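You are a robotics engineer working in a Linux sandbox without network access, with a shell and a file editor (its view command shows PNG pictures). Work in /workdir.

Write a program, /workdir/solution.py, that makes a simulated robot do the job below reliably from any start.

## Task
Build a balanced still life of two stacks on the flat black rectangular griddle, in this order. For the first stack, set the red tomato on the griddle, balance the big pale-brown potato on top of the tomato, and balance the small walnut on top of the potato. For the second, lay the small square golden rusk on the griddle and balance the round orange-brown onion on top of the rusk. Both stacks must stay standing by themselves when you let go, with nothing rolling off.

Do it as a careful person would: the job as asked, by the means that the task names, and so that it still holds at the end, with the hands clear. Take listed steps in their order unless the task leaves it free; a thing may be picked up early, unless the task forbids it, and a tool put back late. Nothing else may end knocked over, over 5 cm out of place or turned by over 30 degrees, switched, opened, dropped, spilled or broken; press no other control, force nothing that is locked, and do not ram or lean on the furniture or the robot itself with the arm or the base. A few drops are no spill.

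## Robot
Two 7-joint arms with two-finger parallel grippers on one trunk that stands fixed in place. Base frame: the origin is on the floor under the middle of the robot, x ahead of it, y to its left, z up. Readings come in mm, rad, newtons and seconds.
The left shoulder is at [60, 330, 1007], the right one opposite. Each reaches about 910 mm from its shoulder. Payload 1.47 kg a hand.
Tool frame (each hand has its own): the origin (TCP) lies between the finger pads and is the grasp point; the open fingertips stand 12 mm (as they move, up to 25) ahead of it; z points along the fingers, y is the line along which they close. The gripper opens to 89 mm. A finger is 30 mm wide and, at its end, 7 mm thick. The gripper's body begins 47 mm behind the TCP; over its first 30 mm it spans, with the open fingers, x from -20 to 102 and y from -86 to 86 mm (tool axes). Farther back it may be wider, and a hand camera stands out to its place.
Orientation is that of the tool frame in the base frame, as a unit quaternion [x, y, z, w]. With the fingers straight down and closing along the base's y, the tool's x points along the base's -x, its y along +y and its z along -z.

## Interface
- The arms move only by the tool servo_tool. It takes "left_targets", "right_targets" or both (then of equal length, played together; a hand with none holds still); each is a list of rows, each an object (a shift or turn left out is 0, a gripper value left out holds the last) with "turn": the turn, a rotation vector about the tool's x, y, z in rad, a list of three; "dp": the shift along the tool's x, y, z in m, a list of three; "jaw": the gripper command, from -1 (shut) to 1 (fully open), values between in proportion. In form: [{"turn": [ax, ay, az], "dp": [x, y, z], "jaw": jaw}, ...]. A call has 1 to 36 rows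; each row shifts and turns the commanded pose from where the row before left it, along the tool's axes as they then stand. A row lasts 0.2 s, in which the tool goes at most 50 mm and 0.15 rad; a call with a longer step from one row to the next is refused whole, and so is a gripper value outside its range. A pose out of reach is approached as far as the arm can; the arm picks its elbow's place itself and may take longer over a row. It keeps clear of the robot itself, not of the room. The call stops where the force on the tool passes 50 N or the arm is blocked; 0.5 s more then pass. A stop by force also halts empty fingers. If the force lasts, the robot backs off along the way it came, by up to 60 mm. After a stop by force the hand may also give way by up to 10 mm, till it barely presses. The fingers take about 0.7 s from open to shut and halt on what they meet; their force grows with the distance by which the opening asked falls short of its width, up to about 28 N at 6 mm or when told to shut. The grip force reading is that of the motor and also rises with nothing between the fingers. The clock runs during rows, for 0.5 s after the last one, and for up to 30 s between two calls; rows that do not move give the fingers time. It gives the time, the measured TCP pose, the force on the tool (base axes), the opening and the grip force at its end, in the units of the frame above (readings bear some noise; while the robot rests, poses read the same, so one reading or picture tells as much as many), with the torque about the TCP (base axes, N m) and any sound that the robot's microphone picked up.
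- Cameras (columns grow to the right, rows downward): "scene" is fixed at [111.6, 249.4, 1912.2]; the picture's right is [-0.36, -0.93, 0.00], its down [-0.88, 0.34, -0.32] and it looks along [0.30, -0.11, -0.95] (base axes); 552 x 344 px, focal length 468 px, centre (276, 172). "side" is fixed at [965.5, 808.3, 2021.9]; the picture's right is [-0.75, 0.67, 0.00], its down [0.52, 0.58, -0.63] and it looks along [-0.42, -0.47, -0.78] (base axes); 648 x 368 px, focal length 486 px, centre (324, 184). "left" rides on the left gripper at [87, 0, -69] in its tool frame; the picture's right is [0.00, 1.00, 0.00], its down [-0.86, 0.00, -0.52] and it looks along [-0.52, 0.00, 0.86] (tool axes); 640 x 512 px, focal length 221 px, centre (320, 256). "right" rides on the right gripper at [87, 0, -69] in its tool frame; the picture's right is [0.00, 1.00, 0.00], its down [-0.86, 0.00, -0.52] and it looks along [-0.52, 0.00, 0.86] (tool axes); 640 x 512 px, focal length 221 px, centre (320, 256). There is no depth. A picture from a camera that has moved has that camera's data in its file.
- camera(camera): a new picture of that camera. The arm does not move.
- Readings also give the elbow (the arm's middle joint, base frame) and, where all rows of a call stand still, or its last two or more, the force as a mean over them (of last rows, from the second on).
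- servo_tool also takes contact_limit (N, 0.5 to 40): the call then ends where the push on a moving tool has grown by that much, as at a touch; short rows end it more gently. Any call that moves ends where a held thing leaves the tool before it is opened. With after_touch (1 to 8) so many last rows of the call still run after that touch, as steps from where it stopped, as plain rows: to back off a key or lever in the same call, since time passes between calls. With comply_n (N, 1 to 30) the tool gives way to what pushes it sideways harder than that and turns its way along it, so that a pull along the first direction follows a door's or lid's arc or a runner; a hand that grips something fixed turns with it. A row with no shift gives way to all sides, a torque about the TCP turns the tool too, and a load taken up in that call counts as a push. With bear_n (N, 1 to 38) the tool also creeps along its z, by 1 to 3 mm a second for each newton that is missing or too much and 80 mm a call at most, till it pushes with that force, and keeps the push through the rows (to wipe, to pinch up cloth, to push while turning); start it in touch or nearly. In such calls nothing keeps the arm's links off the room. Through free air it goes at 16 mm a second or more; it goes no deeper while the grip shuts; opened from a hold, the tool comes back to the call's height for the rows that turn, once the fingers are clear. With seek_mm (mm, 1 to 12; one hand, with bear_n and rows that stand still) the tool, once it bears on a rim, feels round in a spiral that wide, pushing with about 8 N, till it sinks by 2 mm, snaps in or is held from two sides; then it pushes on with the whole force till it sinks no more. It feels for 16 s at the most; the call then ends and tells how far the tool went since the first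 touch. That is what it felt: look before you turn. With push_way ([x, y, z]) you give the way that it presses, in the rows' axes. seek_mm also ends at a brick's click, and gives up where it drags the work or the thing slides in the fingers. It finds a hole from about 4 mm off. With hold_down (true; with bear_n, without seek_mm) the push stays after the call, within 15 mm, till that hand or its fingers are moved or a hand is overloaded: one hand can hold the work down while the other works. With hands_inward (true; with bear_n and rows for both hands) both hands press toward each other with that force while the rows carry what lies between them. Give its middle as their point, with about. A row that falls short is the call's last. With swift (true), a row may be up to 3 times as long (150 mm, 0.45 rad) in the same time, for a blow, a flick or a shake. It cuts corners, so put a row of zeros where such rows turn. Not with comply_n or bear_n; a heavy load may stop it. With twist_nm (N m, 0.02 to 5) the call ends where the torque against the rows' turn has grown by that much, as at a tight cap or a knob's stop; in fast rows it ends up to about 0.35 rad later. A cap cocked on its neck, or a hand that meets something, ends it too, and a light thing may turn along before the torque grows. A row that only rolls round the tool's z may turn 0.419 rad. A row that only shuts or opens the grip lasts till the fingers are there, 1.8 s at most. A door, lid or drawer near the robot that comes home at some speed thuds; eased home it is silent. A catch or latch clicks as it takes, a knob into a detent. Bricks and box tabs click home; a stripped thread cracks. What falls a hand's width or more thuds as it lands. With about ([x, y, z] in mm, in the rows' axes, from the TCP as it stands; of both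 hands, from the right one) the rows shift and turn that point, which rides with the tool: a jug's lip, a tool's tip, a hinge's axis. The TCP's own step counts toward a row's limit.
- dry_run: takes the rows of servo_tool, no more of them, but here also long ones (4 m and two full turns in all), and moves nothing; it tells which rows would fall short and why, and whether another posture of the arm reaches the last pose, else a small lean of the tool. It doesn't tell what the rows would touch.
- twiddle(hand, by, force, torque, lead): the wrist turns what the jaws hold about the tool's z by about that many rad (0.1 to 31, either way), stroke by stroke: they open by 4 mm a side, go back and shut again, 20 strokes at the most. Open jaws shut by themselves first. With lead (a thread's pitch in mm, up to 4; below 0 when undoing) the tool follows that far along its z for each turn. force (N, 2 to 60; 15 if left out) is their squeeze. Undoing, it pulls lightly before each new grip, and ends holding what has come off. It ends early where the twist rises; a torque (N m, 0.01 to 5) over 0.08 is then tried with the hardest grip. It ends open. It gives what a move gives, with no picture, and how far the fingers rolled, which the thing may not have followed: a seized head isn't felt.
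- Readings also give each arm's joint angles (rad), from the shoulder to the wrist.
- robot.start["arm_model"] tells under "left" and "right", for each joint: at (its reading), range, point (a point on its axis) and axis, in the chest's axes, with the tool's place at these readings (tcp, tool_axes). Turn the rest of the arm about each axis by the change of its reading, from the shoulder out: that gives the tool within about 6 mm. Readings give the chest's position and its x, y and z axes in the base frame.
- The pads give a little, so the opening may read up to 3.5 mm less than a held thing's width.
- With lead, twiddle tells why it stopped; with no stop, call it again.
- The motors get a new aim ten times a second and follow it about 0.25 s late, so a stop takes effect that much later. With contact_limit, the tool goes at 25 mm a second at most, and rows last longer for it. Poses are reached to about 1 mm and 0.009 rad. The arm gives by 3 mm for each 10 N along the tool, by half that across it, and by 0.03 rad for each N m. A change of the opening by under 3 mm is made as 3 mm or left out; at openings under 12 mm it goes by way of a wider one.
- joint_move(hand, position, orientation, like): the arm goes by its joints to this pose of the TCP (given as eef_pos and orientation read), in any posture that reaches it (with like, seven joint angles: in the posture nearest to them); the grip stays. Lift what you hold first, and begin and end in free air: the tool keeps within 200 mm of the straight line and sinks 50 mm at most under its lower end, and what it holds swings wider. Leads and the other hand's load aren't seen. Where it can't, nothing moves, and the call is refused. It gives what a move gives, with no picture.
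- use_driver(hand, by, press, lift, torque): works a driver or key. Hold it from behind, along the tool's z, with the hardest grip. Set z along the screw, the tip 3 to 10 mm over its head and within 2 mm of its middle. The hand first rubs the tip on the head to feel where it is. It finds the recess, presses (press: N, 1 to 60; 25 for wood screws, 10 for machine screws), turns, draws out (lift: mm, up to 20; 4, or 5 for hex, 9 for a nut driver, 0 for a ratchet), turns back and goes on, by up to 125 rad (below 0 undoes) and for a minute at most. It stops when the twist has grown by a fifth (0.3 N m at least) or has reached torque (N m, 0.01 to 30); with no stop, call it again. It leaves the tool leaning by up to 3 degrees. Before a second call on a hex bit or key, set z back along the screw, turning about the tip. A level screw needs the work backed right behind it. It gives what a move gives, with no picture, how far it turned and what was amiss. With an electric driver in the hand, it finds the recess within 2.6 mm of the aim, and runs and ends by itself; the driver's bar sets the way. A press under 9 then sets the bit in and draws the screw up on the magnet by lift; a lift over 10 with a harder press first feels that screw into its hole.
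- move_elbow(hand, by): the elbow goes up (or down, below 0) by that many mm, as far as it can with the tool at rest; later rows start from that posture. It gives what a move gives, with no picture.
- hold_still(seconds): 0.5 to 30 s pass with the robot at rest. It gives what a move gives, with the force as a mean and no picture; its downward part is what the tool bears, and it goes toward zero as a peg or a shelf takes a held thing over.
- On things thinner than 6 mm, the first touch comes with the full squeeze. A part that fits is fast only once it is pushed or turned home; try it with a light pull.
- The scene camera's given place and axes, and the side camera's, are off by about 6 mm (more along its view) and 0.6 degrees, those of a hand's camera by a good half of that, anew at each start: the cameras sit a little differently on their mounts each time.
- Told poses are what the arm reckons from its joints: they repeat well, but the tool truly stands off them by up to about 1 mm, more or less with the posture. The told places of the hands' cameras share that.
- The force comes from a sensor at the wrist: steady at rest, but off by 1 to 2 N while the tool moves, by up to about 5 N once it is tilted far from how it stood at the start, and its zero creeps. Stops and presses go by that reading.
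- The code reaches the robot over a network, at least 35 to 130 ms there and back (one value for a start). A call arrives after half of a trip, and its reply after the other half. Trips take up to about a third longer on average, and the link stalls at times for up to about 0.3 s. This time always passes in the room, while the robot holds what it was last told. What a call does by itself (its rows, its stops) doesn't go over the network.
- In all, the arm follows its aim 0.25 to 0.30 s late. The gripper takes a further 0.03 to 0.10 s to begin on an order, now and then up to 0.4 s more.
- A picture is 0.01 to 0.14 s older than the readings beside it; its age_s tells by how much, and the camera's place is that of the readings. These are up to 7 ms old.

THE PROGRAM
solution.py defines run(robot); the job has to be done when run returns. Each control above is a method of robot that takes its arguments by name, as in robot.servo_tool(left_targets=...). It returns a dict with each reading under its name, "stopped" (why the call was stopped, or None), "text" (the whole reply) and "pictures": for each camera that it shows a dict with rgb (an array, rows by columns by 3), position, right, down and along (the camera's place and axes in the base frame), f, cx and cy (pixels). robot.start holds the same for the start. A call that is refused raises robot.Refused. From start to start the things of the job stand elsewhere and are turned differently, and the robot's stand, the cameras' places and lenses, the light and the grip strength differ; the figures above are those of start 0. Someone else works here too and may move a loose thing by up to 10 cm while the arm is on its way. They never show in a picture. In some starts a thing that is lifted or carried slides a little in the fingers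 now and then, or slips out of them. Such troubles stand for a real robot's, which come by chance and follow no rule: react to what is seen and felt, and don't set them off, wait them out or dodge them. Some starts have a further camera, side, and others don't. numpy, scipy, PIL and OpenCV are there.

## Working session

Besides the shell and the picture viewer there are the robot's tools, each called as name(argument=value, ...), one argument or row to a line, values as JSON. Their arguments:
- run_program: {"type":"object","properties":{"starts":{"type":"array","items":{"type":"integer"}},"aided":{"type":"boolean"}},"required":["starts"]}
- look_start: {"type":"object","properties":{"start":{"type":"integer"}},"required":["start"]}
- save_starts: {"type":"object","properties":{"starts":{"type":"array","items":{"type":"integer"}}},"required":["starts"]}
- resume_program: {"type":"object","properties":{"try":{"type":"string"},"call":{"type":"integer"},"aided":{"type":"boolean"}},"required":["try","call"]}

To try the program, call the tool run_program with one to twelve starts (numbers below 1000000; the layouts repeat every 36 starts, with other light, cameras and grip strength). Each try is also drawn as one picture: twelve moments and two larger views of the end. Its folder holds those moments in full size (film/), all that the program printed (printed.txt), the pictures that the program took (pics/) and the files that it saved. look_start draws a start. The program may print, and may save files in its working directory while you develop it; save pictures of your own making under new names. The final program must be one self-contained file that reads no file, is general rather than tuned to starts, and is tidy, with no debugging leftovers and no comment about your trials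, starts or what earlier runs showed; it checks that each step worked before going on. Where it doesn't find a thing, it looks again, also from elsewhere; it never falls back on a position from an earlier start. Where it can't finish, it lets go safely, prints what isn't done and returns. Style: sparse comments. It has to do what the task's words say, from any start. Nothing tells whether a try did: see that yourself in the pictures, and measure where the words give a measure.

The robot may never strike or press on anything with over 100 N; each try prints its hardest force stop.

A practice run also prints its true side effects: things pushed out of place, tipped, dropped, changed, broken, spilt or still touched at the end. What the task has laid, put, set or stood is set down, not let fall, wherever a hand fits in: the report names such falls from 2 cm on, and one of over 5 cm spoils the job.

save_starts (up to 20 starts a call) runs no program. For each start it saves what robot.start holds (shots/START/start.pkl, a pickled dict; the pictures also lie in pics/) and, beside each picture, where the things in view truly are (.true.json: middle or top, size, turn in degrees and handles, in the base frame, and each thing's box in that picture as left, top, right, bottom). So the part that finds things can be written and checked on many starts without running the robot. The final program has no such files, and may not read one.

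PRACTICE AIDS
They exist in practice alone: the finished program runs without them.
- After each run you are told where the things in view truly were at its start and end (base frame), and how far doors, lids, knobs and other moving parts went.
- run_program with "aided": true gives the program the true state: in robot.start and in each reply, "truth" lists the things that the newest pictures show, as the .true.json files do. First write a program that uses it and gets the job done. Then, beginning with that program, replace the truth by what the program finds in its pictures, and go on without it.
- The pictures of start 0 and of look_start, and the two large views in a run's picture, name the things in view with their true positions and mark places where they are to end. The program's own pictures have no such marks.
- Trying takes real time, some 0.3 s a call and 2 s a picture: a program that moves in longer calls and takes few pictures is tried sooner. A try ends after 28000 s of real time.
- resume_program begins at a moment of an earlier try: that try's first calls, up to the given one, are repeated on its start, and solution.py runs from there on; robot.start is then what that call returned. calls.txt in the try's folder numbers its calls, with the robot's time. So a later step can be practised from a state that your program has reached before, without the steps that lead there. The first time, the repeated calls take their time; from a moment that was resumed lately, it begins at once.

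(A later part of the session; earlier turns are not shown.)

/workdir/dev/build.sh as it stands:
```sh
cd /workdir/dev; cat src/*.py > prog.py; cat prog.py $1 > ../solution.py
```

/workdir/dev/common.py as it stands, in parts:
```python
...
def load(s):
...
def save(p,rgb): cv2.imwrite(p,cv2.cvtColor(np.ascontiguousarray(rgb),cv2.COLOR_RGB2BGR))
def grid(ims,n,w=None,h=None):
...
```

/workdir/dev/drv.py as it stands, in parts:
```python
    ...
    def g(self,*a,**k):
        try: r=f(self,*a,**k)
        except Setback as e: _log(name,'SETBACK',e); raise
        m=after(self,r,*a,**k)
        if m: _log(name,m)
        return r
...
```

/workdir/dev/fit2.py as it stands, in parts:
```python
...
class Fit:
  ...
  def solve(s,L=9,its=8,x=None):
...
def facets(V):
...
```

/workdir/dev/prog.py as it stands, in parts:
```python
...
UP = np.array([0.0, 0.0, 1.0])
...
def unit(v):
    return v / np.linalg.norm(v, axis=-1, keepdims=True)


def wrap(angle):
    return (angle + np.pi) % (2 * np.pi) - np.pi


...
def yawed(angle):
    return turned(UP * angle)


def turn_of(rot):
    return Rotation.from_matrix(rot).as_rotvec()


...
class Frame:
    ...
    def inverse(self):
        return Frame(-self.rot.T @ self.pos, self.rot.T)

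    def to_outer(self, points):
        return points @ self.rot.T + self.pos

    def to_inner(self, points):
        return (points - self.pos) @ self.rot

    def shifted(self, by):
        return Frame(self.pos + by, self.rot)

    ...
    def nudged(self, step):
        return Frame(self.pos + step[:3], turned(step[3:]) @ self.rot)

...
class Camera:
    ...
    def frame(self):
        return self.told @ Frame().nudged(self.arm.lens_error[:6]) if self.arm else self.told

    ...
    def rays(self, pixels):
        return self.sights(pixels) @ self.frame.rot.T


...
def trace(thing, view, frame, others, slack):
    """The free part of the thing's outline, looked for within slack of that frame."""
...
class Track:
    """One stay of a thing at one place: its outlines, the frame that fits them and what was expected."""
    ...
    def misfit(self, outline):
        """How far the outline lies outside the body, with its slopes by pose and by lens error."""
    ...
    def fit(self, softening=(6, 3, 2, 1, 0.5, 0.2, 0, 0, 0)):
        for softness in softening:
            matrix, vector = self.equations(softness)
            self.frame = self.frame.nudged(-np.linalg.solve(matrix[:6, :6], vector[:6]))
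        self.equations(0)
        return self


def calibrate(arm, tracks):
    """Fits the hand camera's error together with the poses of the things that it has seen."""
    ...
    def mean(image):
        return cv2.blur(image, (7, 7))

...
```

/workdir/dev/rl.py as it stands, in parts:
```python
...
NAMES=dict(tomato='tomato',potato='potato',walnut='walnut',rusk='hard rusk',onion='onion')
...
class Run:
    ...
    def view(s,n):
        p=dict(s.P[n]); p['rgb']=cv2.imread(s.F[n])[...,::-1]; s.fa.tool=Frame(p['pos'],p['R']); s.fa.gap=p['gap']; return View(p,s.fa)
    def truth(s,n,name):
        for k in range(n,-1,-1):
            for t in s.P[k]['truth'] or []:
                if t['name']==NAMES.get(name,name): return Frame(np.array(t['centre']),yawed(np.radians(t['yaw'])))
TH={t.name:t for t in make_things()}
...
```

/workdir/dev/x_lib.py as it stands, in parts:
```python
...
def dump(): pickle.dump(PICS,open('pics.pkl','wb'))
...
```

```bash
cd /workdir/dev; cat > t_rel.py <<'E'
import pickle,sys,numpy as np
from prog import yawed,wrap
np.set_printoptions(precision=1,suppress=True,linewidth=200)
for d in sys.argv[1:]:
    P=pickle.load(open('/workdir/runs/'+d+'/pics.pkl','rb')); print('==',d); last=None
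    for n,p in enumerate(P):
        T={t['name']:t for t in p['truth'] or []}
        if 'potato' in T and 'tomato' in T and T['potato']['centre'][2]>950 and p['held']!='potato':
            a,b=T['potato'],T['tomato']
            s='%s tomato %s t%d potato %s tilt %d yaw %d'%(p['held'],np.array(b['centre']),b['tilt'],yawed(-np.radians(b['yaw']))@(np.array(a['centre'])-b['centre']),a['tilt'],np.degrees(wrap(np.radians(a['yaw']-b['yaw']))))
            if 'walnut' in T and T['walnut']['centre'][2]>985:
                w=T['walnut']; s+=' walnut %s t%d'%(yawed(-np.radians(a['yaw']))@(np.array(w['centre'])-a['centre']),w['tilt'])
            if s!=last: print(n,p['tag'],s)
            last=s
print(P[-1]['truth'][0])
E
python t_rel.py 016_start0 016_start2 016_start4 016_start21
```

```text
== 016_start0
45 views_of None tomato [426. 149. 915.] t7 potato [-4.4  3.1 45. ] tilt 9 yaw -11
54 pick walnut tomato [426. 149. 915.] t7 potato [-4.4  3.1 45. ] tilt 9 yaw -11
55 place walnut tomato [426. 149. 915.] t7 potato [-4.4  3.1 45. ] tilt 9 yaw -11 walnut [-12.   54.4  72. ] t3
56 place walnut tomato [426. 149. 915.] t7 potato [-4.4  3.1 45. ] tilt 9 yaw -11 walnut [-0.7  0.7 43. ] t3
57 place walnut tomato [426. 149. 915.] t7 potato [-4.4  3.1 45. ] tilt 9 yaw -11 walnut [-0.7  0.7 37. ] t3
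58 views_of None tomato [426. 149. 915.] t7 potato [-4.4  3.1 45. ] tilt 9 yaw -11 walnut [-0.7  2.1 37. ] t4
67 pick rusk tomato [426. 149. 915.] t7 potato [-4.4  3.1 45. ] tilt 9 yaw -11 walnut [-0.7  2.1 37. ] t4
71 views_of None tomato [426. 149. 915.] t7 potato [-4.4  3.1 45. ] tilt 9 yaw -11 walnut [-0.7  2.1 37. ] t4
80 pick onion tomato [426. 149. 915.] t7 potato [-4.4  3.1 45. ] tilt 9 yaw -11 walnut [-0.7  2.1 37. ] t4
84 views_of None tomato [426. 149. 915.] t7 potato [-4.4  3.1 45. ] tilt 9 yaw -11 walnut [-0.7  2.1 37. ] t4
== 016_start2
55 views_of None tomato [489. 291. 915.] t7 potato [-4.2  3.4 45. ] tilt 9 yaw -29
64 pick walnut tomato [489. 291. 915.] t7 potato [-4.2  3.4 45. ] tilt 9 yaw -29
65 place walnut tomato [489. 291. 915.] t7 potato [-4.2  3.4 45. ] tilt 9 yaw -29 walnut [-24.5  48.5  73. ] t2
66 place walnut tomato [489. 291. 915.] t7 potato [-4.2  3.4 45. ] tilt 9 yaw -29 walnut [-0.3  1.4 42. ] t13
67 place walnut tomato [489. 291. 915.] t7 potato [-4.2  3.4 45. ] tilt 9 yaw -29 walnut [-0.3  1.4 38. ] t13
68 views_of None tomato [489. 291. 915.] t7 potato [-4.2  3.4 45. ] tilt 9 yaw -29 walnut [ 2.2 -6.  36. ] t9
77 pick rusk tomato [489. 291. 915.] t7 potato [-4.2  3.4 45. ] tilt 9 yaw -29 walnut [ 2.2 -6.  36. ] t9
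86 place rusk tomato [489. 291. 915.] t7 potato [-4.2  3.4 45. ] tilt 9 yaw -29 walnut [ 1.6 -6.9 36. ] t9
87 place rusk tomato [489. 291. 915.] t7 potato [-4.2  3.4 45. ] tilt 9 yaw -29 walnut [ 0.7 -6.4 36. ] t9
90 place rusk tomato [489. 291. 915.] t7 potato [-4.7  4.3 45. ] tilt 9 yaw -29 walnut [ 1.6 -6.9 36. ] t9
93 place rusk tomato [489. 291. 915.] t7 potato [-5.5  3.8 45. ] tilt 9 yaw -29 walnut [ 2.1 -6.  36. ] t9
112 place rusk tomato [489. 291. 915.] t7 potato [-5.5  3.8 45. ] tilt 9 yaw -29 walnut [ 1.6 -6.9 36. ] t9
113 place rusk tomato [489. 291. 915.] t7 potato [-5.5  3.8 45. ] tilt 9 yaw -29 walnut [ 0.7 -6.4 36. ] t9
115 place rusk tomato [489. 291. 915.] t7 potato [-6.   4.7 45. ] tilt 9 yaw -29 walnut [ 1.6 -6.9 36. ] t9
119 place rusk tomato [489. 291. 915.] t7 potato [-6.9  4.2 45. ] tilt 9 yaw -29 walnut [ 2.1 -6.  36. ] t9
139 place rusk tomato [489. 291. 915.] t7 potato [-6.9  4.2 45. ] tilt 9 yaw -29 walnut [ 0.7 -6.4 36. ] t9
140 place rusk tomato [489. 291. 915.] t7 potato [-7.4  5.1 45. ] tilt 9 yaw -29 walnut [ 1.6 -6.9 36. ] t9
147 place rusk tomato [489. 291. 915.] t7 potato [-8.3  4.6 45. ] tilt 9 yaw -29 walnut [ 2.1 -6.  36. ] t9
162 place rusk tomato [489. 291. 915.] t7 potato [-8.3  4.6 44. ] tilt 9 yaw -29 walnut [ 2.1 -6.  37. ] t9
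166 place rusk tomato [489. 291. 915.] t7 potato [-8.7  5.4 44. ] tilt 9 yaw -29 walnut [ 1.6 -6.9 37. ] t9
177 place rusk tomato [489. 291. 915.] t7 potato [-9.6  5.  44. ] tilt 9 yaw -29 walnut [ 2.1 -6.  37. ] t9
== 016_start4
53 views_of None tomato [487. 206. 915.] t7 potato [-5.1  2.8 45. ] tilt 9 yaw -31
62 pick walnut tomato [487. 206. 915.] t7 potato [-5.1  2.8 45. ] tilt 9 yaw -31
63 place walnut tomato [487. 206. 915.] t7 potato [-5.1  2.8 45. ] tilt 9 yaw -31 walnut [ 22.  -50.2  73. ] t4
64 place walnut tomato [487. 206. 915.] t7 potato [-5.1  2.8 45. ] tilt 9 yaw -31 walnut [-1.8 -1.3 44. ] t4
65 place walnut tomato [487. 206. 915.] t7 potato [-5.1  2.8 45. ] tilt 9 yaw -31 walnut [-1.8 -1.3 37. ] t4
66 views_of None tomato [487. 206. 915.] t7 potato [-5.1  2.8 45. ] tilt 9 yaw -31 walnut [-0.1 -4.5 37. ] t9
75 pick rusk tomato [487. 206. 915.] t7 potato [-5.1  2.8 45. ] tilt 9 yaw -31 walnut [-0.1 -4.5 37. ] t9
79 views_of None tomato [487. 206. 915.] t7 potato [-5.1  2.8 45. ] tilt 9 yaw -31 walnut [-0.1 -4.5 37. ] t9
88 pick onion tomato [487. 206. 915.] t7 potato [-5.1  2.8 45. ] tilt 9 yaw -31 walnut [-0.1 -4.5 37. ] t9
92 views_of None tomato [487. 206. 915.] t7 potato [-5.1  2.8 45. ] tilt 9 yaw -31 walnut [-0.1 -4.5 37. ] t9
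== 016_start21
45 views_of None tomato [438. 231. 915.] t7 potato [-3.2  1.6 45. ] tilt 9 yaw -15
60 pick walnut tomato [438. 231. 915.] t7 potato [-3.2  1.6 45. ] tilt 9 yaw -15
61 place walnut tomato [438. 231. 915.] t7 potato [-3.2  1.6 45. ] tilt 9 yaw -15 walnut [  9.9 -55.2  74. ] t5
62 place walnut tomato [438. 231. 915.] t7 potato [-3.2  1.6 45. ] tilt 9 yaw -15 walnut [-0.7 -0.7 45. ] t5
63 place walnut tomato [438. 231. 915.] t7 potato [-3.2  1.6 45. ] tilt 9 yaw -15 walnut [-0.7 -0.7 38. ] t5
64 views_of None tomato [438. 231. 915.] t7 potato [-3.2  1.6 45. ] tilt 9 yaw -15 walnut [-0.  -4.2 37. ] t7
73 pick rusk tomato [438. 231. 915.] t7 potato [-3.2  1.6 45. ] tilt 9 yaw -15 walnut [-0.  -4.2 37. ] t7
77 views_of None tomato [438. 231. 915.] t7 potato [-3.2  1.6 45. ] tilt 9 yaw -15 walnut [-0.  -4.2 37. ] t7
86 pick onion tomato [438. 231. 915.] t7 potato [-3.2  1.6 45. ] tilt 9 yaw -15 walnut [-0.  -4.2 37. ] t7
90 views_of None tomato [438. 231. 915.] t7 potato [-3.2  1.6 45. ] tilt 9 yaw -15 walnut [-0.  -4.2 37. ] t7
{'name': 'tomato', 'centre': [438.0, 231.0, 915.0], 'size': [46.0, 50.0, 44.0], 'yaw': -120.0, 'tilt': 7, 'foot_top_z': [889.0, 941.0]}
```

```bash
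cd /workdir/dev; cat model2.py; cat common.py; ls; ls ../runs/015_start0
```

```text
from model import *
import scipy.sparse as sp
from fit2 import com,facets,show
BOX=dict(tomato={(2,-1):21},onion={(2,-1):30},potato=(85,59,49),walnut=(37,31,30),rusk=(45,36,24))
def jac(track,o):
    e,J=track.misfit(o); cam=o.view.camera(); local=cam.to_inner(track.body)
    idx=cv2.convexHull((local[:,:2]/local[:,2:]).astype(np.float32),returnPoints=False)[:,0]; rim=local[idx]; along=np.roll(rim,-1,0)-rim
    N=unit(np.cross(along,rim)+1e-12); k=(o.rays@N.T).argmax(1); ac=np.cross(o.rays,N[k]); t=np.clip(-(rim[k]*ac).sum(1)/((along[k]*ac).sum(1)+1e-9),0,1)
    n=J[:,:3]@track.frame.rot; Jv=np.zeros((len(e),len(local),3)); r=np.arange(len(e))
    Jv[r,idx[k]]+=n*(1-t)[:,None]; Jv[r,np.roll(idx,-1)[k]]+=n*t[:,None]
    return e,J,Jv.reshape(len(e),-1)
SG=np.array(list(np.ndindex(2,2,2)))*2.-1
def refine(name,Ts,arms,its,soft=0,damp=3.,shape=True):
    th=Ts[0].thing; A=list(arms.values())
    for it in range(its):
        V=th.shape; nv=len(V); M=np.eye(3*nv)
        if name=='rusk': M=np.vstack([np.diag(np.tile(s,nv//8)) for s in SG])
        n0=14+6*len(Ts); n=n0+M.shape[1]; H=np.zeros((n,n)); g=np.zeros(n); E=[]
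        for a in (0,1):
            H[7*a:7*a+7,7*a:7*a+7]+=np.diag(LENS_SPREAD**-2); g[7*a:7*a+7]+=A[a].lens_error/LENS_SPREAD**2
        for k,t in enumerate(Ts):
            s=slice(14+6*k,20+6*k); off=np.r_[t.frame.pos-t.expected.pos,turn_of(t.frame.rot@t.expected.rot.T)]
            spread=np.array([.3,.3,.3,.001,.001,.004]) if k==0 else np.array([.5,.5,.6,.05,.05,.03])
            H[s,s]+=np.diag(spread**-2.); g[s]+=off/spread**2
            for o in t.outlines:
                e,J,Jv=jac(t,o); a=A.index(o.view.arm); F=np.zeros((len(e),n)); F[:,s]=J[:,:6]; F[:,7*a:7*a+7]=J[:,6:]; F[:,n0:]=Jv@M
                own=J[:,[6,7,12]]*[.4,.4,.15]; worth=40*max(o.share,.1)/len(e)/.2**2; rest=e
                for sc in (soft+.8,soft+.25):
                    w=worth/(1+(rest/sc)**2); S=np.linalg.solve(own.T*w@own+np.eye(3),own.T*w); rest=e-own@(S@e)
                H+=F.T*w@(F-own@(S@F)); g+=F.T*w@rest; E.append(rest)
        B=BOX[name]; B=B if isinstance(B,dict) else {(i,s):B[i]/2 for i in range(3) for s in (-1,1)}
        for (i,s),h in B.items():
            j=(V[:,i]*s).argmax(); r=np.zeros(3*nv); r[3*j+i]=s; r=np.r_[np.zeros(n0),r@M]; H+=np.outer(r,r)/.2**2; g+=r*(V[j,i]*s-h)/.2**2
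        H[n0:,n0:]+=np.eye(M.shape[1])*(damp if shape else 1e6)
        d=-np.linalg.solve(H,g)
        for a in (0,1): A[a].lens_error=A[a].lens_error+d[7*a:7*a+7]
        for k,t in enumerate(Ts): t.frame=t.frame.nudged(d[14+6*k:20+6*k])
        th.shape=V+(M@d[n0:]).reshape(-1,3)
    E=abs(np.concatenate(E)); print(name,len(th.shape),'err',np.percentile(E,[50,70,90]),A[0].lens_error*[1,1,1,100,100,100,1],A[1].lens_error*[1,1,1,100,100,100,1])
def decimate(V,n):
    V=V[ConvexHull(V).vertices]; D=sphere(4000); S=D@V.T; keep=np.ones(len(V),bool); h=S.max(1)
    while keep.sum()>n:
        T=np.where(keep,S,-99); o=np.argsort(T,1)[:,-2:]; a=np.take_along_axis(T,o,1)
        loss=np.bincount(o[:,1],(h-a[:,0])**2-(h-a[:,1])**2,len(V))+1e9*~keep; keep[loss.argmin()]=False
    return V[keep]
if __name__=='__main__':
  for name in sys.argv[1:]:
    Ts,arms=pickle.load(open(name+'_tracks.pkl','rb')); th=Ts[0].thing
    Ts=[t for t in Ts if len(t.outlines)>=4]
    for t in Ts: t.frame=t.expected
    if name=='rusk':
        u=np.array([[17,13,12],[21.5,13.5,8],[17.5,17,8],[22.5,14,1],[18,18,1],[21,16.5,6.]]); th.shape=np.vstack([u*s for s in SG])
    elif name=='onion': th.shape=decimate(th.shape+[0,0,4],200)
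    elif name=='walnut': th.shape=decimate(th.shape+[0,1,2],200)
    else: th.shape=decimate(th.shape,200)
    refine(name,Ts,arms,4,1.5,shape=False); refine(name,Ts,arms,5,1,damp=5); refine(name,Ts,arms,8,.2,damp=10)
    if name!='rusk':
        th.shape=decimate(th.shape,dict(tomato=100,potato=70,walnut=45,onion=90)[name])
    refine(name,Ts,arms,15,0,damp=15)
    print([t.frame.pos-t.expected.pos for t in Ts]); V=th.shape=np.round(th.shape,1); print(com(V),V.min(0),V.max(0))
    if name!='rusk': facets(V)
    else: print(V[-6:])
    print([round(float(t.fit((0,)).error),2) for t in Ts])
    np.save(name+'_m.npy',V); pickle.dump((Ts,arms),open(name+'_tracks2.pkl','wb'))
import pickle, json, glob, numpy as np, cv2
def load(s):
    d=pickle.load(open(f'/workdir/shots/{s}/start.pkl','rb'))
    tr={}; boxes={}
    for f in glob.glob(f'/workdir/shots/{s}/pics/*.true.json'):
        cam=f.split('_')[-1].split('.')[0]
        boxes[cam]={}
        for t in json.load(open(f))['things']:
            tr[t['name']]=t; boxes[cam][t['name']]=t.get('box')
    return d,tr,boxes
def save(p,rgb): cv2.imwrite(p,cv2.cvtColor(np.ascontiguousarray(rgb),cv2.COLOR_RGB2BGR))
def grid(ims,n,w=None,h=None):
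    w=w or max(i.shape[1] for i in ims); h=h or max(i.shape[0] for i in ims)
    R=(len(ims)+n-1)//n
    o=np.zeros((R*h,n*w,3),np.uint8)
    for k,i in enumerate(ims):
        if i.shape[0]>h or i.shape[1]>w:
            s=min(h/i.shape[0],w/i.shape[1]); i=cv2.resize(i,(int(i.shape[1]*s),int(i.shape[0]*s)),interpolation=cv2.INTER_AREA)
        o[k//n*h:k//n*h+i.shape[0],k%n*w:k%n*w+i.shape[1]]=i
    return o
def proj(p,X):
    d=np.asarray(X,float)-p['position']; z=d@p['along']
    return np.stack([p['cx']+p['f']*(d@p['right'])/z,p['cy']+p['f']*(d@p['down'])/z],-1)
def lookat(p,X,n=300,half=40.,up=(0,0,1)):
    "virtual camera aimed at X, upright"
    a=np.asarray(X,float)-p['position']; D=np.linalg.norm(a); a/=D
    r=np.cross(a,up); 
    if np.linalg.norm(r)<1e-3: r=p['right']
    r=r/np.linalg.norm(r); d=np.cross(a,r)
    g=np.linspace(-half,half,n); U,V=np.meshgrid(g,g)
    uv=proj(p,X+U[...,None]*r+V[...,None]*d).astype(np.float32)-0.5
    return cv2.remap(p['rgb'],uv[...,0],uv[...,1],cv2.INTER_CUBIC)
build.sh
colours.py
common.py
drv.py
fit1.py
fit2.py
fit3.py
left0.png
left1.png
left2.png
lib0.py
mkthings.py
model.py
model2.py
onion.npy
onion_dbg.png
onion_m.npy
onion_nh.pkl
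onion_tracks.pkl
onion_tracks2.pkl
potato.npy
potato_dbg.png
potato_m.npy
potato_tracks.pkl
potato_tracks2.pkl
probe1.py
prog.py
rl.py
rusk.npy
rusk_dbg.png
rusk_m.npy
rusk_nh.pkl
rusk_tracks.pkl
rusk_tracks2.pkl
scene0.png
scene1.png
scene2.png
sil.py
src
sub.py
t_blob.py
t_draw.py
t_find.py
t_grid.py
t_grid2.py
t_map.py
t_plan.py
t_rel.py
t_room.py
t_sweep.py
t_tall.py
tom0.pkl
tomato.npy
tomato_dbg.png
tomato_m.npy
tomato_tracks.pkl
tomato_tracks2.pkl
v.png
walnut.npy
walnut_dbg.png
walnut_m.npy
walnut_nh.pkl
walnut_tracks.pkl
walnut_tracks2.pkl
x1.py
x2.py
x_lib.py
log.txt
pics
printed.txt
room.pkl
solution.py
```

```bash
cd /workdir/dev; sh build.sh drv.py; cat > m3.py <<'E'
"collect outlines of resting things from logged runs"
from rl import *
import sys
def collect(d):
    R=Run(d); R.fa.lens_error=R.P[-1]['lens'].copy(); stays={}
    for n,p in enumerate(R.P):
        T={t['name']:t for t in p['truth'] or []}
        v=None
        for name,th in TH.items():
            t=T.get(NAMES[name])
            if not t or p['held']==name: continue
            c=np.array(t['centre'])
            if np.linalg.norm(c-p['pos'])>420: continue
            if t['tilt']>25: continue
            v=v or R.view(n)
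            F=Frame(c,yawed(np.radians(t['yaw'])))
            oth=[]
            for o,oh in TH.items():
                Fo=R.truth(n,o)
                if o!=name and Fo is not None: oth.append(Fo.to_outer(oh.shape*1.08))
            o=trace(th,v,F,oth,8)
            if o and o.share>.3:
                o.n=n; stays.setdefault((name,tuple(c),round(t['yaw']),t['tilt']),[]).append(o)
    out=[]
    for (name,c,yaw,tilt),O in stays.items():
        if len(O)>=3: out.append((d,name,c,yaw,tilt,O))
    return R.fa,out
if __name__=='__main__':
    D={}
    for d in sys.argv[2:]:
        D[d]=collect(d); print(d,[(s[1],s[2][2],len(s[5])) for s in D[d][1]],flush=True)
    pickle.dump(D,open(sys.argv[1],'wb'))
E
time python m3.py stays16.pkl 016_start0 016_start2 016_start4 016_start8 016_start15 016_start21 016_start25
```

```text
016_start0 [('walnut', np.float64(905.0), 41), ('tomato', np.float64(911.0), 21), ('potato', np.float64(914.0), 20), ('rusk', np.float64(902.0), 19), ('onion', np.float64(920.0), 21), ('tomato', np.float64(915.0), 24), ('potato', np.float64(914.0), 6), ('potato', np.float64(960.0), 18), ('walnut', np.float64(997.0), 9), ('rusk', np.float64(906.0), 13), ('onion', np.float64(948.0), 9)]
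016_start2 [('tomato', np.float64(911.0), 23), ('walnut', np.float64(905.0), 48), ('potato', np.float64(914.0), 28), ('rusk', np.float64(902.0), 18), ('onion', np.float64(920.0), 39), ('tomato', np.float64(915.0), 7), ('potato', np.float64(914.0), 7), ('tomato', np.float64(915.0), 16), ('potato', np.float64(960.0), 8), ('walnut', np.float64(996.0), 3)]
016_start4 [('walnut', np.float64(905.0), 51), ('tomato', np.float64(911.0), 21), ('potato', np.float64(914.0), 28), ('rusk', np.float64(902.0), 16), ('onion', np.float64(920.0), 18), ('tomato', np.float64(915.0), 4), ('tomato', np.float64(915.0), 25), ('potato', np.float64(918.0), 7), ('potato', np.float64(960.0), 15), ('walnut', np.float64(997.0), 8), ('rusk', np.float64(906.0), 12), ('onion', np.float64(948.0), 8)]
016_start8 [('tomato', np.float64(911.0), 22), ('walnut', np.float64(905.0), 46), ('potato', np.float64(914.0), 12), ('rusk', np.float64(902.0), 26), ('onion', np.float64(920.0), 16), ('tomato', np.float64(915.0), 37), ('potato', np.float64(914.0), 6), ('onion', np.float64(924.0), 17), ('rusk', np.float64(906.0), 16), ('onion', np.float64(948.0), 6)]
016_start15 [('tomato', np.float64(911.0), 19), ('potato', np.float64(914.0), 30), ('walnut', np.float64(905.0), 31), ('rusk', np.float64(902.0), 18), ('onion', np.float64(920.0), 22), ('tomato', np.float64(915.0), 10), ('tomato', np.float64(915.0), 18), ('rusk', np.float64(906.0), 7), ('rusk', np.float64(906.0), 6), ('onion', np.float64(948.0), 6)]
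016_start21 [('walnut', np.float64(905.0), 33), ('potato', np.float64(914.0), 25), ('tomato', np.float64(911.0), 20), ('rusk', np.float64(902.0), 16), ('onion', np.float64(920.0), 20), ('tomato', np.float64(915.0), 31), ('potato', np.float64(960.0), 19), ('walnut', np.float64(905.0), 8), ('walnut', np.float64(997.0), 7), ('rusk', np.float64(906.0), 14), ('onion', np.float64(948.0), 8)]
016_start25 [('walnut', np.float64(905.0), 58), ('tomato', np.float64(911.0), 22), ('potato', np.float64(914.0), 29), ('rusk', np.float64(902.0), 20), ('onion', np.float64(920.0), 20), ('tomato', np.float64(915.0), 7), ('tomato', np.float64(915.0), 32), ('rusk', np.float64(906.0), 7), ('onion', np.float64(948.0), 6), ('rusk', np.float64(906.0), 4)]
real	0m24.717s
user	0m24.930s
sys	0m1.170s
```

```bash
cd /workdir/dev; cat > m4.py <<'E'
"joint refinement of lenses, poses and shapes"
from rl import *
from m3 import collect
import sys
def jac(track,o):
    e,J=track.misfit(o); cam=o.camera.frame; local=cam.to_inner(track.body)
    idx=cv2.convexHull((local[:,:2]/local[:,2:]).astype(np.float32),returnPoints=False)[:,0]; rim=local[idx]; along=np.roll(rim,-1,0)-rim
    N=unit(np.cross(along,rim)+1e-12); k=(o.rays@N.T).argmax(1); ac=np.cross(o.rays,N[k]); t=np.clip(-(rim[k]*ac).sum(1)/((along[k]*ac).sum(1)+1e-9),0,1)
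    n=J[:,:3]@track.frame.rot; Jv=np.zeros((len(e),len(local),3)); r=np.arange(len(e))
    Jv[r,idx[k]]+=n*(1-t)[:,None]; Jv[r,np.roll(idx,-1)[k]]+=n*t[:,None]
    return e,J,Jv.reshape(len(e),-1)
def refine(th,Ts,its,soft=0,damp=10.,bottom=None):
    for it in range(its):
        V=th.shape; nv=V.size; H=np.eye(nv)*damp; g=np.zeros(nv); E=[]; parts=[]
        for t in Ts:
            off=np.r_[t.frame.pos-t.expected.pos,turn_of(t.frame.rot@t.expected.rot.T)]
            h=np.zeros((6+nv,6+nv)); q=np.zeros(6+nv); h[:6,:6]=np.diag(t.spread**-2.); q[:6]=off/t.spread**2
            for o in t.outlines:
                e,J,Jv=jac(t,o); F=np.c_[J[:,:6],Jv]; pixel=-J[:,12].mean(); noise=np.hypot(.17,.15*pixel)
                own=J[:,[6,7,12]]*[.3+.1*pixel,.3+.1*pixel,.2]; worth=20*o.share/len(e)/noise**2; rest=e
                for sc in (soft+.6+noise,soft+1.6*noise):
                    w=worth/(1+(rest/sc)**2); S=np.linalg.solve(own.T*w@own+np.eye(3),own.T*w); rest=e-own@(S@e)
                h+=F.T*w@(F-own@(S@F)); q+=F.T*w@rest; E.append(rest/noise)
            p=np.linalg.solve(h[:6,:6],np.c_[h[:6,6:],q[:6]]); parts.append(p)
            H+=h[6:,6:]-h[6:,:6]@p[:,:-1]; g+=q[6:]-h[6:,:6]@p[:,-1]
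        if bottom:
            for j in np.flatnonzero(V[:,2]<-bottom+.02).tolist()+[V[:,2].argmin()]:
                H[3*j+2,3*j+2]+=400; g[3*j+2]+=400*(V[j,2]+bottom)
        d=-np.linalg.solve(H,g); th.shape=V+d.reshape(-1,3)
        for t,p in zip(Ts,parts): t.frame=t.frame.nudged(-p@np.r_[d,1])
    E=abs(np.concatenate(E)); print(th.name,len(th.shape),'err',np.percentile(E,[50,70,90]),th.shape.min(0),th.shape.max(0),flush=True)
def tracks(D):
    out={}
    for d,(fa,stays) in D.items():
        for _,name,c,yaw,tilt,O in stays:
            th=TH[name]; level_=c[2]<930 and not (name=='potato' and tilt>1) and not (name=='tomato' and tilt!=7)
            w=dict(tomato=.004,potato=.004,rusk=.004,walnut=.05,onion=.07)[name] if level_ else .3
            t=Track(th,Frame(np.array(c),yawed(np.radians(yaw))),[.4,.4,.4,w,w,.012 if level_ else .05],O[::len(O)//24+1]); t.run=d; t.tilt=tilt; t.level=level_
            out.setdefault(d,[]).append(t.fit())
    return out
if __name__=='__main__':
    D=pickle.load(open('stays16.pkl','rb')); T=tracks(D)
    def cal(show=False):
        for d in D:
            calibrate(D[d][0],[t for t in T[d] if t.thing.name!='tomato' or show])
            if show: print(d,D[d][0].lens_error*[1,1,1,1e3,1e3,1e3,10])
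    cal()
    for d in D:
        print(d,D[d][0].lens_error*[1,1,1,1e3,1e3,1e3,10])
        for t in T[d]: t.fit((0,)); print('   ',t.thing.name,t.expected.pos[2],t.frame.pos-t.expected.pos,'tilt %.1f/%d e%.2f'%(np.degrees(t.frame.tilt),t.tilt,t.error))
    pickle.dump((D,T),open('joint0.pkl','wb'))
E
time python m4.py
```

```text
016_start0 [ 0.44  0.76  0.02  1.53 -0.35 -3.63  0.65]
    walnut 905.0 [0.1  0.14 0.38] tilt 1.8/0 e1.49
    tomato 911.0 [0.33 0.04 1.04] tilt 0.1/7 e1.13
    potato 914.0 [0.08 0.55 0.83] tilt 0.3/0 e1.14
    rusk 902.0 [-0.34 -0.52  0.55] tilt 0.2/0 e0.67
    onion 920.0 [ 0.23  0.15 -0.79] tilt 0.7/16 e1.09
    tomato 915.0 [-0.09  0.23  0.15] tilt 0.1/7 e1.72
    potato 914.0 [-0.13  0.25  0.61] tilt 0.2/0 e0.98
    potato 960.0 [-0.19  0.22  0.84] tilt 9.7/9 e1.25
    walnut 997.0 [-0.07  0.13  0.47] tilt 3.7/4 e1.36
    rusk 906.0 [-0.59 -0.28  0.54] tilt 0.1/0 e0.57
    onion 948.0 [-0.33  0.39 -0.63] tilt 0.7/16 e1.25
016_start2 [-0.5  -2.94 -1.44  8.88  0.38 -5.44  0.92]
    tomato 911.0 [0.09 0.13 0.51] tilt 0.7/7 e2.20
    walnut 905.0 [ 0.37 -0.48  0.15] tilt 1.4/0 e1.35
    potato 914.0 [ 0.03 -0.58  0.31] tilt 0.3/0 e1.67
    rusk 902.0 [ 0.08 -1.21 -0.32] tilt 0.0/0 e1.27
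    onion 920.0 [-0.52 -1.37 -1.49] tilt 1.2/16 e1.50
    tomato 915.0 [-0.34 -0.63  0.31] tilt 0.3/7 e1.63
    potato 914.0 [-0.45 -0.62  0.31] tilt 0.1/0 e1.42
    tomato 915.0 [ 0.08 -0.27 -0.74] tilt 0.4/7 e2.10
    potato 960.0 [-0.12 -0.77  0.67] tilt 9.8/9 e1.29
    walnut 996.0 [-0.24 -0.15  0.42] tilt 4.8/9 e1.32
016_start4 [ 0.79  2.46 -4.02 -1.97  2.42 -4.83  0.67]
    walnut 905.0 [0.16 0.07 0.31] tilt 1.7/0 e0.96
    tomato 911.0 [-0.66 -0.32  0.74] tilt 0.3/7 e1.53
    potato 914.0 [ 0.25 -0.64  0.8 ] tilt 0.2/0 e1.12
    rusk 902.0 [ 0.04 -0.5   0.34] tilt 0.1/0 e0.89
    onion 920.0 [-0.71 -1.   -0.47] tilt 1.7/16 e1.08
    tomato 915.0 [ 0.34 -0.69  0.66] tilt 0.1/7 e2.19
    tomato 915.0 [ 0.34 -0.05  0.28] tilt 0.2/7 e1.63
    potato 918.0 [-0.17 -0.09  0.85] tilt 0.2/0 e1.01
    potato 960.0 [-0.41  0.1   0.88] tilt 10.0/9 e0.97
    walnut 997.0 [-0.53  0.24  0.24] tilt 6.4/9 e1.16
    rusk 906.0 [-0.39 -0.85  0.45] tilt 0.1/0 e0.54
    onion 948.0 [-0.98 -0.67 -0.71] tilt 0.2/16 e1.22
016_start8 [-2.07  0.74 -0.16  5.09  6.87 -2.78  3.11]
    tomato 911.0 [0.4  0.2  0.57] tilt 0.5/7 e2.11
    walnut 905.0 [0.33 0.11 0.1 ] tilt 1.7/0 e1.23
    potato 914.0 [-0.01 -0.94  0.38] tilt 0.4/0 e1.90
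    rusk 902.0 [0.14 0.   0.45] tilt 0.3/0 e0.89
    onion 920.0 [ 0.16 -0.12 -0.86] tilt 2.2/16 e1.45
    tomato 915.0 [0.29 0.24 0.25] tilt 0.1/7 e1.96
    potato 914.0 [ 0.26 -0.36  0.47] tilt 0.4/0 e0.99
    onion 924.0 [ 0.11  0.6  -0.8 ] tilt 0.4/16 e1.25
    rusk 906.0 [-0.04 -0.08  0.39] tilt 0.1/0 e0.95
    onion 948.0 [-0.26 -0.51 -0.68] tilt 0.8/16 e1.40
016_start15 [ 3.15  0.9   1.68  2.58 -0.21  1.55  0.82]
    tomato 911.0 [-0.82  1.11  1.23] tilt 0.1/7 e2.09
    potato 914.0 [-0.51  0.29  0.81] tilt 0.3/0 e1.26
    walnut 905.0 [-1.08  0.4   0.54] tilt 1.5/0 e1.24
    rusk 902.0 [-0.28  1.15  0.28] tilt 0.3/0 e0.91
    onion 920.0 [-0.07  0.36 -0.94] tilt 10.3/11 e1.19
    tomato 915.0 [-1.32  0.31  0.74] tilt 0.2/7 e2.21
    tomato 915.0 [-0.14  0.64  0.72] tilt 0.2/7 e2.35
    rusk 906.0 [0.29 0.76 0.27] tilt 0.1/0 e0.82
    rusk 906.0 [0.03 0.86 0.08] tilt 0.0/0 e0.62
    onion 948.0 [-0.33  0.48 -0.69] tilt 11.0/11 e1.14
016_start21 [0.02 1.09 0.67 1.88 0.52 1.55 1.29]
    walnut 905.0 [-0.06  0.5   0.55] tilt 0.4/0 e1.17
    potato 914.0 [-0.86 -0.32  0.81] tilt 0.5/0 e1.21
    tomato 911.0 [-0.98  0.16  0.71] tilt 0.7/7 e2.13
    rusk 902.0 [-0.35 -0.08  0.19] tilt 0.4/0 e0.80
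    onion 920.0 [-0.95  0.36 -1.06] tilt 0.4/16 e1.12
    tomato 915.0 [-0.56  0.25 -0.23] tilt 0.2/7 e1.45
    potato 960.0 [-0.66  0.32  0.99] tilt 9.6/9 e1.19
    walnut 905.0 [-0.34  0.21  0.31] tilt 3.0/0 e1.33
    walnut 997.0 [-0.71 -0.38  0.42] tilt 8.0/7 e1.45
    rusk 906.0 [-0.68  0.31  0.32] tilt 0.3/0 e0.70
    onion 948.0 [-0.63  0.61 -0.79] tilt 1.0/16 e1.32
016_start25 [-0.6  -1.52 -3.43  3.2   1.3  -6.78 -0.25]
    walnut 905.0 [0.78 0.06 0.12] tilt 0.6/0 e0.87
    tomato 911.0 [ 0.69 -0.56  1.59] tilt 0.9/7 e1.74
    potato 914.0 [ 0.42 -0.89  0.98] tilt 0.4/0 e0.81
    rusk 902.0 [ 0.69 -1.06  0.94] tilt 0.2/0 e0.73
    onion 920.0 [ 0.97 -1.3  -0.47] tilt 0.7/16 e1.09
    tomato 915.0 [ 0.13 -1.04  1.09] tilt 0.1/7 e1.91
    tomato 915.0 [ 0.69 -1.14  1.18] tilt 0.2/7 e1.92
    rusk 906.0 [ 0.24 -0.45  0.71] tilt 0.1/0 e0.51
    onion 948.0 [ 0.79 -0.11 -0.44] tilt 0.5/16 e1.06
    rusk 906.0 [ 0.15 -0.56  0.54] tilt 0.0/0 e0.48
real	0m5.450s
user	0m5.628s
sys	0m0.024s
```

```bash
cd /workdir/dev; cat > m5.py <<'E'
from m4 import *
from fit2 import facets
D,T=pickle.load(open('joint0.pkl','rb'))
ALL=[t for d in T for t in T[d]]; th={t.thing.name:t.thing for t in ALL}
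TRUEZ=dict(potato=.5,rusk=0,walnut=0,tomato=0,onion=0)
for t in ALL:
    if t.level: t.expected=t.expected.shifted(UP*TRUEZ[t.thing.name])
    t.truth=t.expected
def offsets():
    for d in T:
        m=np.mean([t.frame.pos-t.truth.pos for t in T[d] if t.thing.name in('potato','rusk','walnut')],axis=0)
        for t in T[d]: t.expected=t.truth.shifted(m); t.spread[:3]=.5
for rnd in range(3):
    offsets()
    for n in ('tomato','potato','walnut','onion'):
        refine(th[n],[t for t in ALL if t.thing.name==n],5,.3 if rnd==0 else 0,damp=40,bottom=dict(tomato=21,potato=24.5,walnut=15,onion=30)[n])
    for d in D: calibrate(D[d][0],T[d])
for d in D:
    print(d,D[d][0].lens_error*[1,1,1,1e3,1e3,1e3,10],' '.join('%s%.1f'%(t.thing.name[0],t.fit((0,)).error) for t in T[d]))
for n in th: print(n,np.mean([t.frame.pos-t.expected.pos for t in ALL if t.thing.name==n],axis=0))
pickle.dump((D,T),open('joint1.pkl','wb'))
E
time python m5.py; grep -n "def facets" -A14 fit2.py
```

```text
tomato 100 err [0.78 1.23 2.1 ] [-23.74 -24.91 -21.01] [21.5  24.24 23.53]
potato 70 err [0.61 1.   1.85] [-42.17 -29.35 -24.5 ] [42.07 29.44 24.3 ]
walnut 45 err [0.64 1.   1.72] [-18.27 -15.75 -15.  ] [18.48 15.32 15.26]
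onion 90 err [0.67 1.05 1.73] [-29.51 -31.43 -30.  ] [32.81 32.43 29.3 ]
tomato 100 err [0.74 1.18 2.05] [-23.66 -24.83 -21.  ] [21.58 24.32 23.5 ]
potato 70 err [0.57 0.95 1.83] [-42.19 -29.36 -24.5 ] [42.12 29.46 24.31]
walnut 45 err [0.6  0.96 1.66] [-18.22 -15.68 -15.  ] [18.52 15.37 15.32]
onion 90 err [0.65 1.02 1.72] [-29.53 -31.4  -30.  ] [32.86 32.44 29.14]
tomato 100 err [0.72 1.14 1.99] [-23.58 -24.7  -21.  ] [21.67 24.38 23.42]
potato 70 err [0.56 0.94 1.81] [-42.18 -29.41 -24.5 ] [42.16 29.47 24.34]
walnut 45 err [0.59 0.94 1.64] [-18.2  -15.63 -15.  ] [18.55 15.39 15.32]
onion 90 err [0.63 1.02 1.69] [-29.52 -31.35 -30.  ] [32.88 32.46 29.04]
016_start0 [ 0.51  1.01 -0.29  1.85 -0.54 -3.74  0.14] w1.1 t1.0 p0.8 r0.7 o0.9 t0.9 p0.7 p0.8 w1.0 r0.6 o1.1
016_start2 [-0.43 -2.65 -1.86  8.75  0.2  -5.13  0.65] t1.6 w0.9 p1.4 r1.3 o1.1 t1.0 p1.1 t1.1 p1.0 w1.0
016_start4 [ 0.8   2.95 -4.53 -1.57  2.57 -4.68  0.2 ] w0.8 t1.0 p0.9 r0.9 o0.9 t1.0 t0.8 p0.8 p0.7 w0.8 r0.5 o1.0
016_start8 [-2.05  0.73 -0.3   5.14  7.   -2.69  2.25] t1.7 w1.0 p1.7 r0.9 o1.1 t1.0 p1.0 o1.1 r1.0 o1.4
016_start15 [3.05 0.93 1.45 2.42 0.06 1.4  0.68] t1.2 p1.0 w0.9 r0.9 o1.0 t0.9 t1.1 r0.8 r0.6 o1.1
016_start21 [0.14 1.36 0.39 1.88 0.27 1.12 0.75] w1.0 p0.9 t1.2 r0.8 o1.0 t0.8 p0.8 w0.9 w0.9 r0.7 o0.9
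016_start25 [-0.51 -1.01 -4.02  3.9   1.25 -6.99 -0.36] w0.7 t0.9 p0.7 r0.7 o0.9 t0.9 t1.0 r0.5 o1.0 r0.5
walnut [ 0.03  0.1  -0.02]
tomato [-0.13  0.11 -0.06]
potato [-0.05 -0.02  0.06]
rusk [-0.01 -0.09  0.12]
onion [-0.11 -0.08 -0.62]
88:def facets(V):
89-    D=sphere(20000); c,_=com(V)
90-    for sg in (1,-1):
91-        K=D[D[:,2]*sg>.9]; S=K@V.T; h=S.max(1); out=[]
92-        for k in range(len(K)):
93-            W=V[S[k]>h[k]-.35]
94-            if len(W)>=3:
95-                try: H=ConvexHull(W[:,:2]); out.append((H.volume,k,W[H.vertices]))
96-                except Exception: pass
97-        out.sort(key=lambda o:-o[0]); used=[]
98-        for a,k,W in out:
99-            if all(K[k]@u<np.cos(.1) for u in used):
100-                used.append(K[k]); print('facet',sg,'area %.0f'%a,'n',K[k],'slope %.1f az %.0f'%(np.degrees(np.arccos(abs(K[k,2]))),np.degrees(np.arctan2(K[k,1],K[k,0]))),'h %.1f'%h[k],np.round(W[:,:2]).astype(int).tolist())
101-                if len(used)>=3: break
102-if __name__=='__main__':
real	0m15.837s
user	0m23.994s
sys	0m1.542s
```

```bash
cd /workdir/dev; cat > m6.py <<'E'
from m4 import *
from fit2 import facets
D,T=pickle.load(open('joint1.pkl','rb'))
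ALL=[t for d in T for t in T[d]]; th={t.thing.name:t.thing for t in ALL}
for n in ('tomato','potato','walnut','onion'):
    V=th[n].shape; print(n,len(ConvexHull(V).vertices),'old com',TH[n].mass_centre); facets(V)
    H=ConvexHull(V); W=V[H.simplices]; th[n].mass_centre=np.average(W.sum(1)/4,axis=0,weights=abs(np.linalg.det(W))); print(' com',th[n].mass_centre)
for d in T:
    g=lambda n,z:[t for t in T[d] if t.thing.name==n and t.truth.pos[2]>z]
    if g('potato',950):
        p=g('potato',950)[-1]; t=g('tomato',913)[-1]; r=t.frame.inverse()@p.frame
        print(d,'potato com',r.to_outer(th['potato'].mass_centre),'z',r.rot[:,2],'yaw',np.degrees(r.yaw).round(), 'world z',yawed(-t.frame.yaw)@p.frame.rot[:,2])
        if g('walnut',990):
            w=g('walnut',990)[-1]; r=p.frame.inverse()@w.frame
            print('     walnut com',r.to_outer(th['walnut'].mass_centre),'z',r.rot[:,2],'yaw',np.degrees(r.yaw).round(),'up in potato',p.frame.rot[2],'up in walnut',w.frame.rot[2])
print('walnut level', [t.frame.rot[2] for t in ALL if t.thing.name=='walnut' and t.level])
print('onion level', [t.frame.rot[2] for t in ALL if t.thing.name=='onion' ])
E
python m6.py
```

```text
tomato 100 old com [-1.42 -1.1   0.01]
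facet 1 area 211 n [-0.2  -0.15  0.97] slope 14.3 az -144 h 22.4 [[9, -8], [-18, 0], [-16, -11], [4, -15]]
facet 1 area 172 n [-0.14  0.02  0.99] slope 7.9 az 172 h 22.0 [[-13, 7], [-18, 0], [9, -8], [10, -3]]
facet 1 area 97 n [-0.09  0.12  0.99] slope 8.6 az 127 h 22.0 [[-13, 7], [10, -3], [8, 3], [-9, 10]]
facet -1 area 305 n [ 0.09 -0.   -1.  ] slope 5.0 az -1 h 20.7 [[-5, 13], [-6, -10], [0, -14], [7, -11], [8, 10]]
facet -1 area 121 n [-0.04  0.01 -1.  ] slope 2.2 az 164 h 21.4 [[-5, 13], [-15, -4], [-11, -8], [-6, -10]]
facet -1 area 58 n [ 0.23 -0.   -0.97] slope 13.4 az -1 h 21.3 [[7, -11], [13, -5], [8, 10]]
 com [-1.3  -1.    0.02]
potato 70 old com [ 0.56 -1.21 -2.23]
facet 1 area 275 n [0.12 0.16 0.98] slope 11.2 az 53 h 21.5 [[-15, 0], [-13, -6], [25, 12], [19, 16]]
facet 1 area 259 n [0.06 0.27 0.96] slope 16.2 az 77 h 21.9 [[-15, 0], [19, 16], [-10, 18]]
facet 1 area 146 n [-0.25  0.34  0.9 ] slope 25.3 az 126 h 25.3 [[-24, 8], [-28, 0], [-15, 0], [-10, 18]]
facet -1 area 946 n [-0.02 -0.02 -1.  ] slope 1.7 az -144 h 24.5 [[-28, 9], [-11, -21], [21, -15], [-12, 18]]
facet -1 area 111 n [ 0.08  0.05 -1.  ] slope 5.3 az 31 h 25.7 [[21, -15], [27, -9], [25, 7], [21, 12]]
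facet -1 area 82 n [-0.24 -0.16 -0.96] slope 17.0 az -147 h 28.8 [[-28, -1], [-11, -21], [-28, 9]]
 com [ 0.68 -1.22 -2.28]
walnut 45 old com [ 0.35 -0.11 -1.12]
facet 1 area 49 n [ 0.33 -0.26  0.91] slope 24.9 az -39 h 14.8 [[-2, -6], [13, -5], [5, 1]]
facet 1 area 42 n [-0.03  0.31  0.95] slope 18.1 az 95 h 14.5 [[-6, 1], [5, 1], [-3, 9]]
facet 1 area 34 n [0.   0.04 1.  ] slope 2.4 az 89 h 15.1 [[5, 1], [-6, 1], [-2, -6]]
facet -1 area 190 n [-0.08 -0.01 -1.  ] slope 4.7 az -171 h 14.4 [[-11, 5], [5, -10], [9, 8], [2, 9]]
facet -1 area 85 n [-0.17 -0.13 -0.98] slope 12.5 az -143 h 14.8 [[5, -10], [-11, 5], [-9, -8]]
facet -1 area 52 n [ 0.1  -0.06 -0.99] slope 6.6 az -29 h 15.7 [[5, -10], [12, -5], [9, 8]]
 com [ 0.37 -0.02 -0.99]
onion 90 old com [ 0.67 -0.26 -5.81]
facet -1 area 155 n [ 0.33 -0.13 -0.93] slope 20.9 az -21 h 29.1 [[-3, -15], [17, -16], [12, 0]]
facet -1 area 122 n [ 0.21  0.01 -0.98] slope 11.9 az 2 h 28.8 [[-3, -15], [12, 0], [-1, 4]]
facet -1 area 112 n [ 0.25  0.15 -0.96] slope 16.7 az 31 h 28.8 [[-1, 4], [12, 0], [10, 19]]
 com [ 0.75 -0.08 -6.3 ]
016_start0 potato com [-3.44  1.34 43.41] z [-0.15  0.04  0.99] yaw -13.0 world z [-0.15  0.04  0.99]
     walnut com [ 5.42  1.76 35.33] z [0.12 0.05 0.99] yaw 15.0 up in potato [ 0.16 -0.01  0.99] up in walnut [ 0.02 -0.07  1.  ]
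016_start2 potato com [-3.93  1.37 43.6 ] z [-0.15  0.04  0.99] yaw -30.0 world z [-0.15  0.04  0.99]
     walnut com [ 7.66 -3.8  34.15] z [ 0.19 -0.02  0.98] yaw 58.0 up in potato [0.15 0.05 0.99] up in walnut [0.03 0.07 1.  ]
016_start4 potato com [-5.04  0.49 43.15] z [-0.16  0.05  0.99] yaw -33.0 world z [-0.15  0.05  0.99]
     walnut com [ 5.48 -3.12 35.24] z [ 0.21 -0.05  0.98] yaw -127.0 up in potato [0.15 0.05 0.99] up in walnut [-0.04 -0.11  0.99]
016_start21 potato com [-2.76 -0.08 43.41] z [-0.16  0.04  0.99] yaw -16.0 world z [-0.15  0.04  0.99]
     walnut com [ 5.98 -3.81 34.88] z [ 0.25 -0.08  0.97] yaw -136.0 up in potato [0.16 0.01 0.99] up in walnut [ 0.   -0.13  0.99]
walnut level [array([ 0.  , -0.01,  1.  ]), array([0.01, 0.01, 1.  ]), array([ 0.01, -0.01,  1.  ]), array([-0.01, -0.01,  1.  ]), array([0.01, 0.02, 1.  ]), array([-0.  , -0.02,  1.  ]), array([-0.02,  0.01,  1.  ]), array([ 0.03, -0.  ,  1.  ])]
onion level [array([-0.01, -0.01,  1.  ]), array([-0.01, -0.  ,  1.  ]), array([ 0.01, -0.02,  1.  ]), array([-0.02, -0.03,  1.  ]), array([-0.01, -0.  ,  1.  ]), array([-0.01, -0.03,  1.  ]), array([-0.01, -0.01,  1.  ]), array([-0.01,  0.  ,  1.  ]), array([-0.17,  0.07,  0.98]), array([-0.18,  0.05,  0.98]), array([ 0., -0.,  1.]), array([-0.01, -0.  ,  1.  ]), array([ 0.01, -0.01,  1.  ]), array([-0.01, -0.01,  1.  ])]
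```

```bash
cd /workdir/dev; cat > m7.py <<'E'
from m4 import *
D,T=pickle.load(open('joint1.pkl','rb'))
ALL=[t for d in T for t in T[d]]; th={t.thing.name:t.thing for t in ALL}
def draw(V,sg,k=9,W=820,H=600):
    im=np.full((H,W,3),255,np.uint8); Hh=ConvexHull(V); px=lambda p:(int(W/2+k*p[0]),int(H/2-k*p[1]))
    for s,e in zip(Hh.simplices,Hh.equations):
        if e[2]*sg>.5:
            c=np.clip([128+300*e[0],128+300*e[1],170],0,255).tolist(); P=np.array([px(p) for p in V[s]]); cv2.fillConvexPoly(im,P,c); cv2.polylines(im,[P],True,(0,0,0))
    for s,e in zip(Hh.simplices,Hh.equations):
        if e[2]*sg>.88 and np.linalg.norm(np.cross(V[s[1]]-V[s[0]],V[s[2]]-V[s[0]]))>45: x,y=px(V[s].mean(0)); cv2.putText(im,'%d,%d'%(round(100*e[0]/abs(e[2])),round(100*e[1]/abs(e[2]))),(x-20,y+4),0,.42,(0,0,0))
    for x in range(-40,41,10):
        for y in range(-30,31,10): cv2.circle(im,px((x,y)),4 if x==y==0 else 2,(255,255,255),-1)
    return im
save('v.png',grid([draw(th['potato'].shape,1),draw(th['tomato'].shape,1,11),draw(th['potato'].shape,-1),draw(th['tomato'].shape,-1,11)],2))
E
python m7.py
```

```text
(no output)
```

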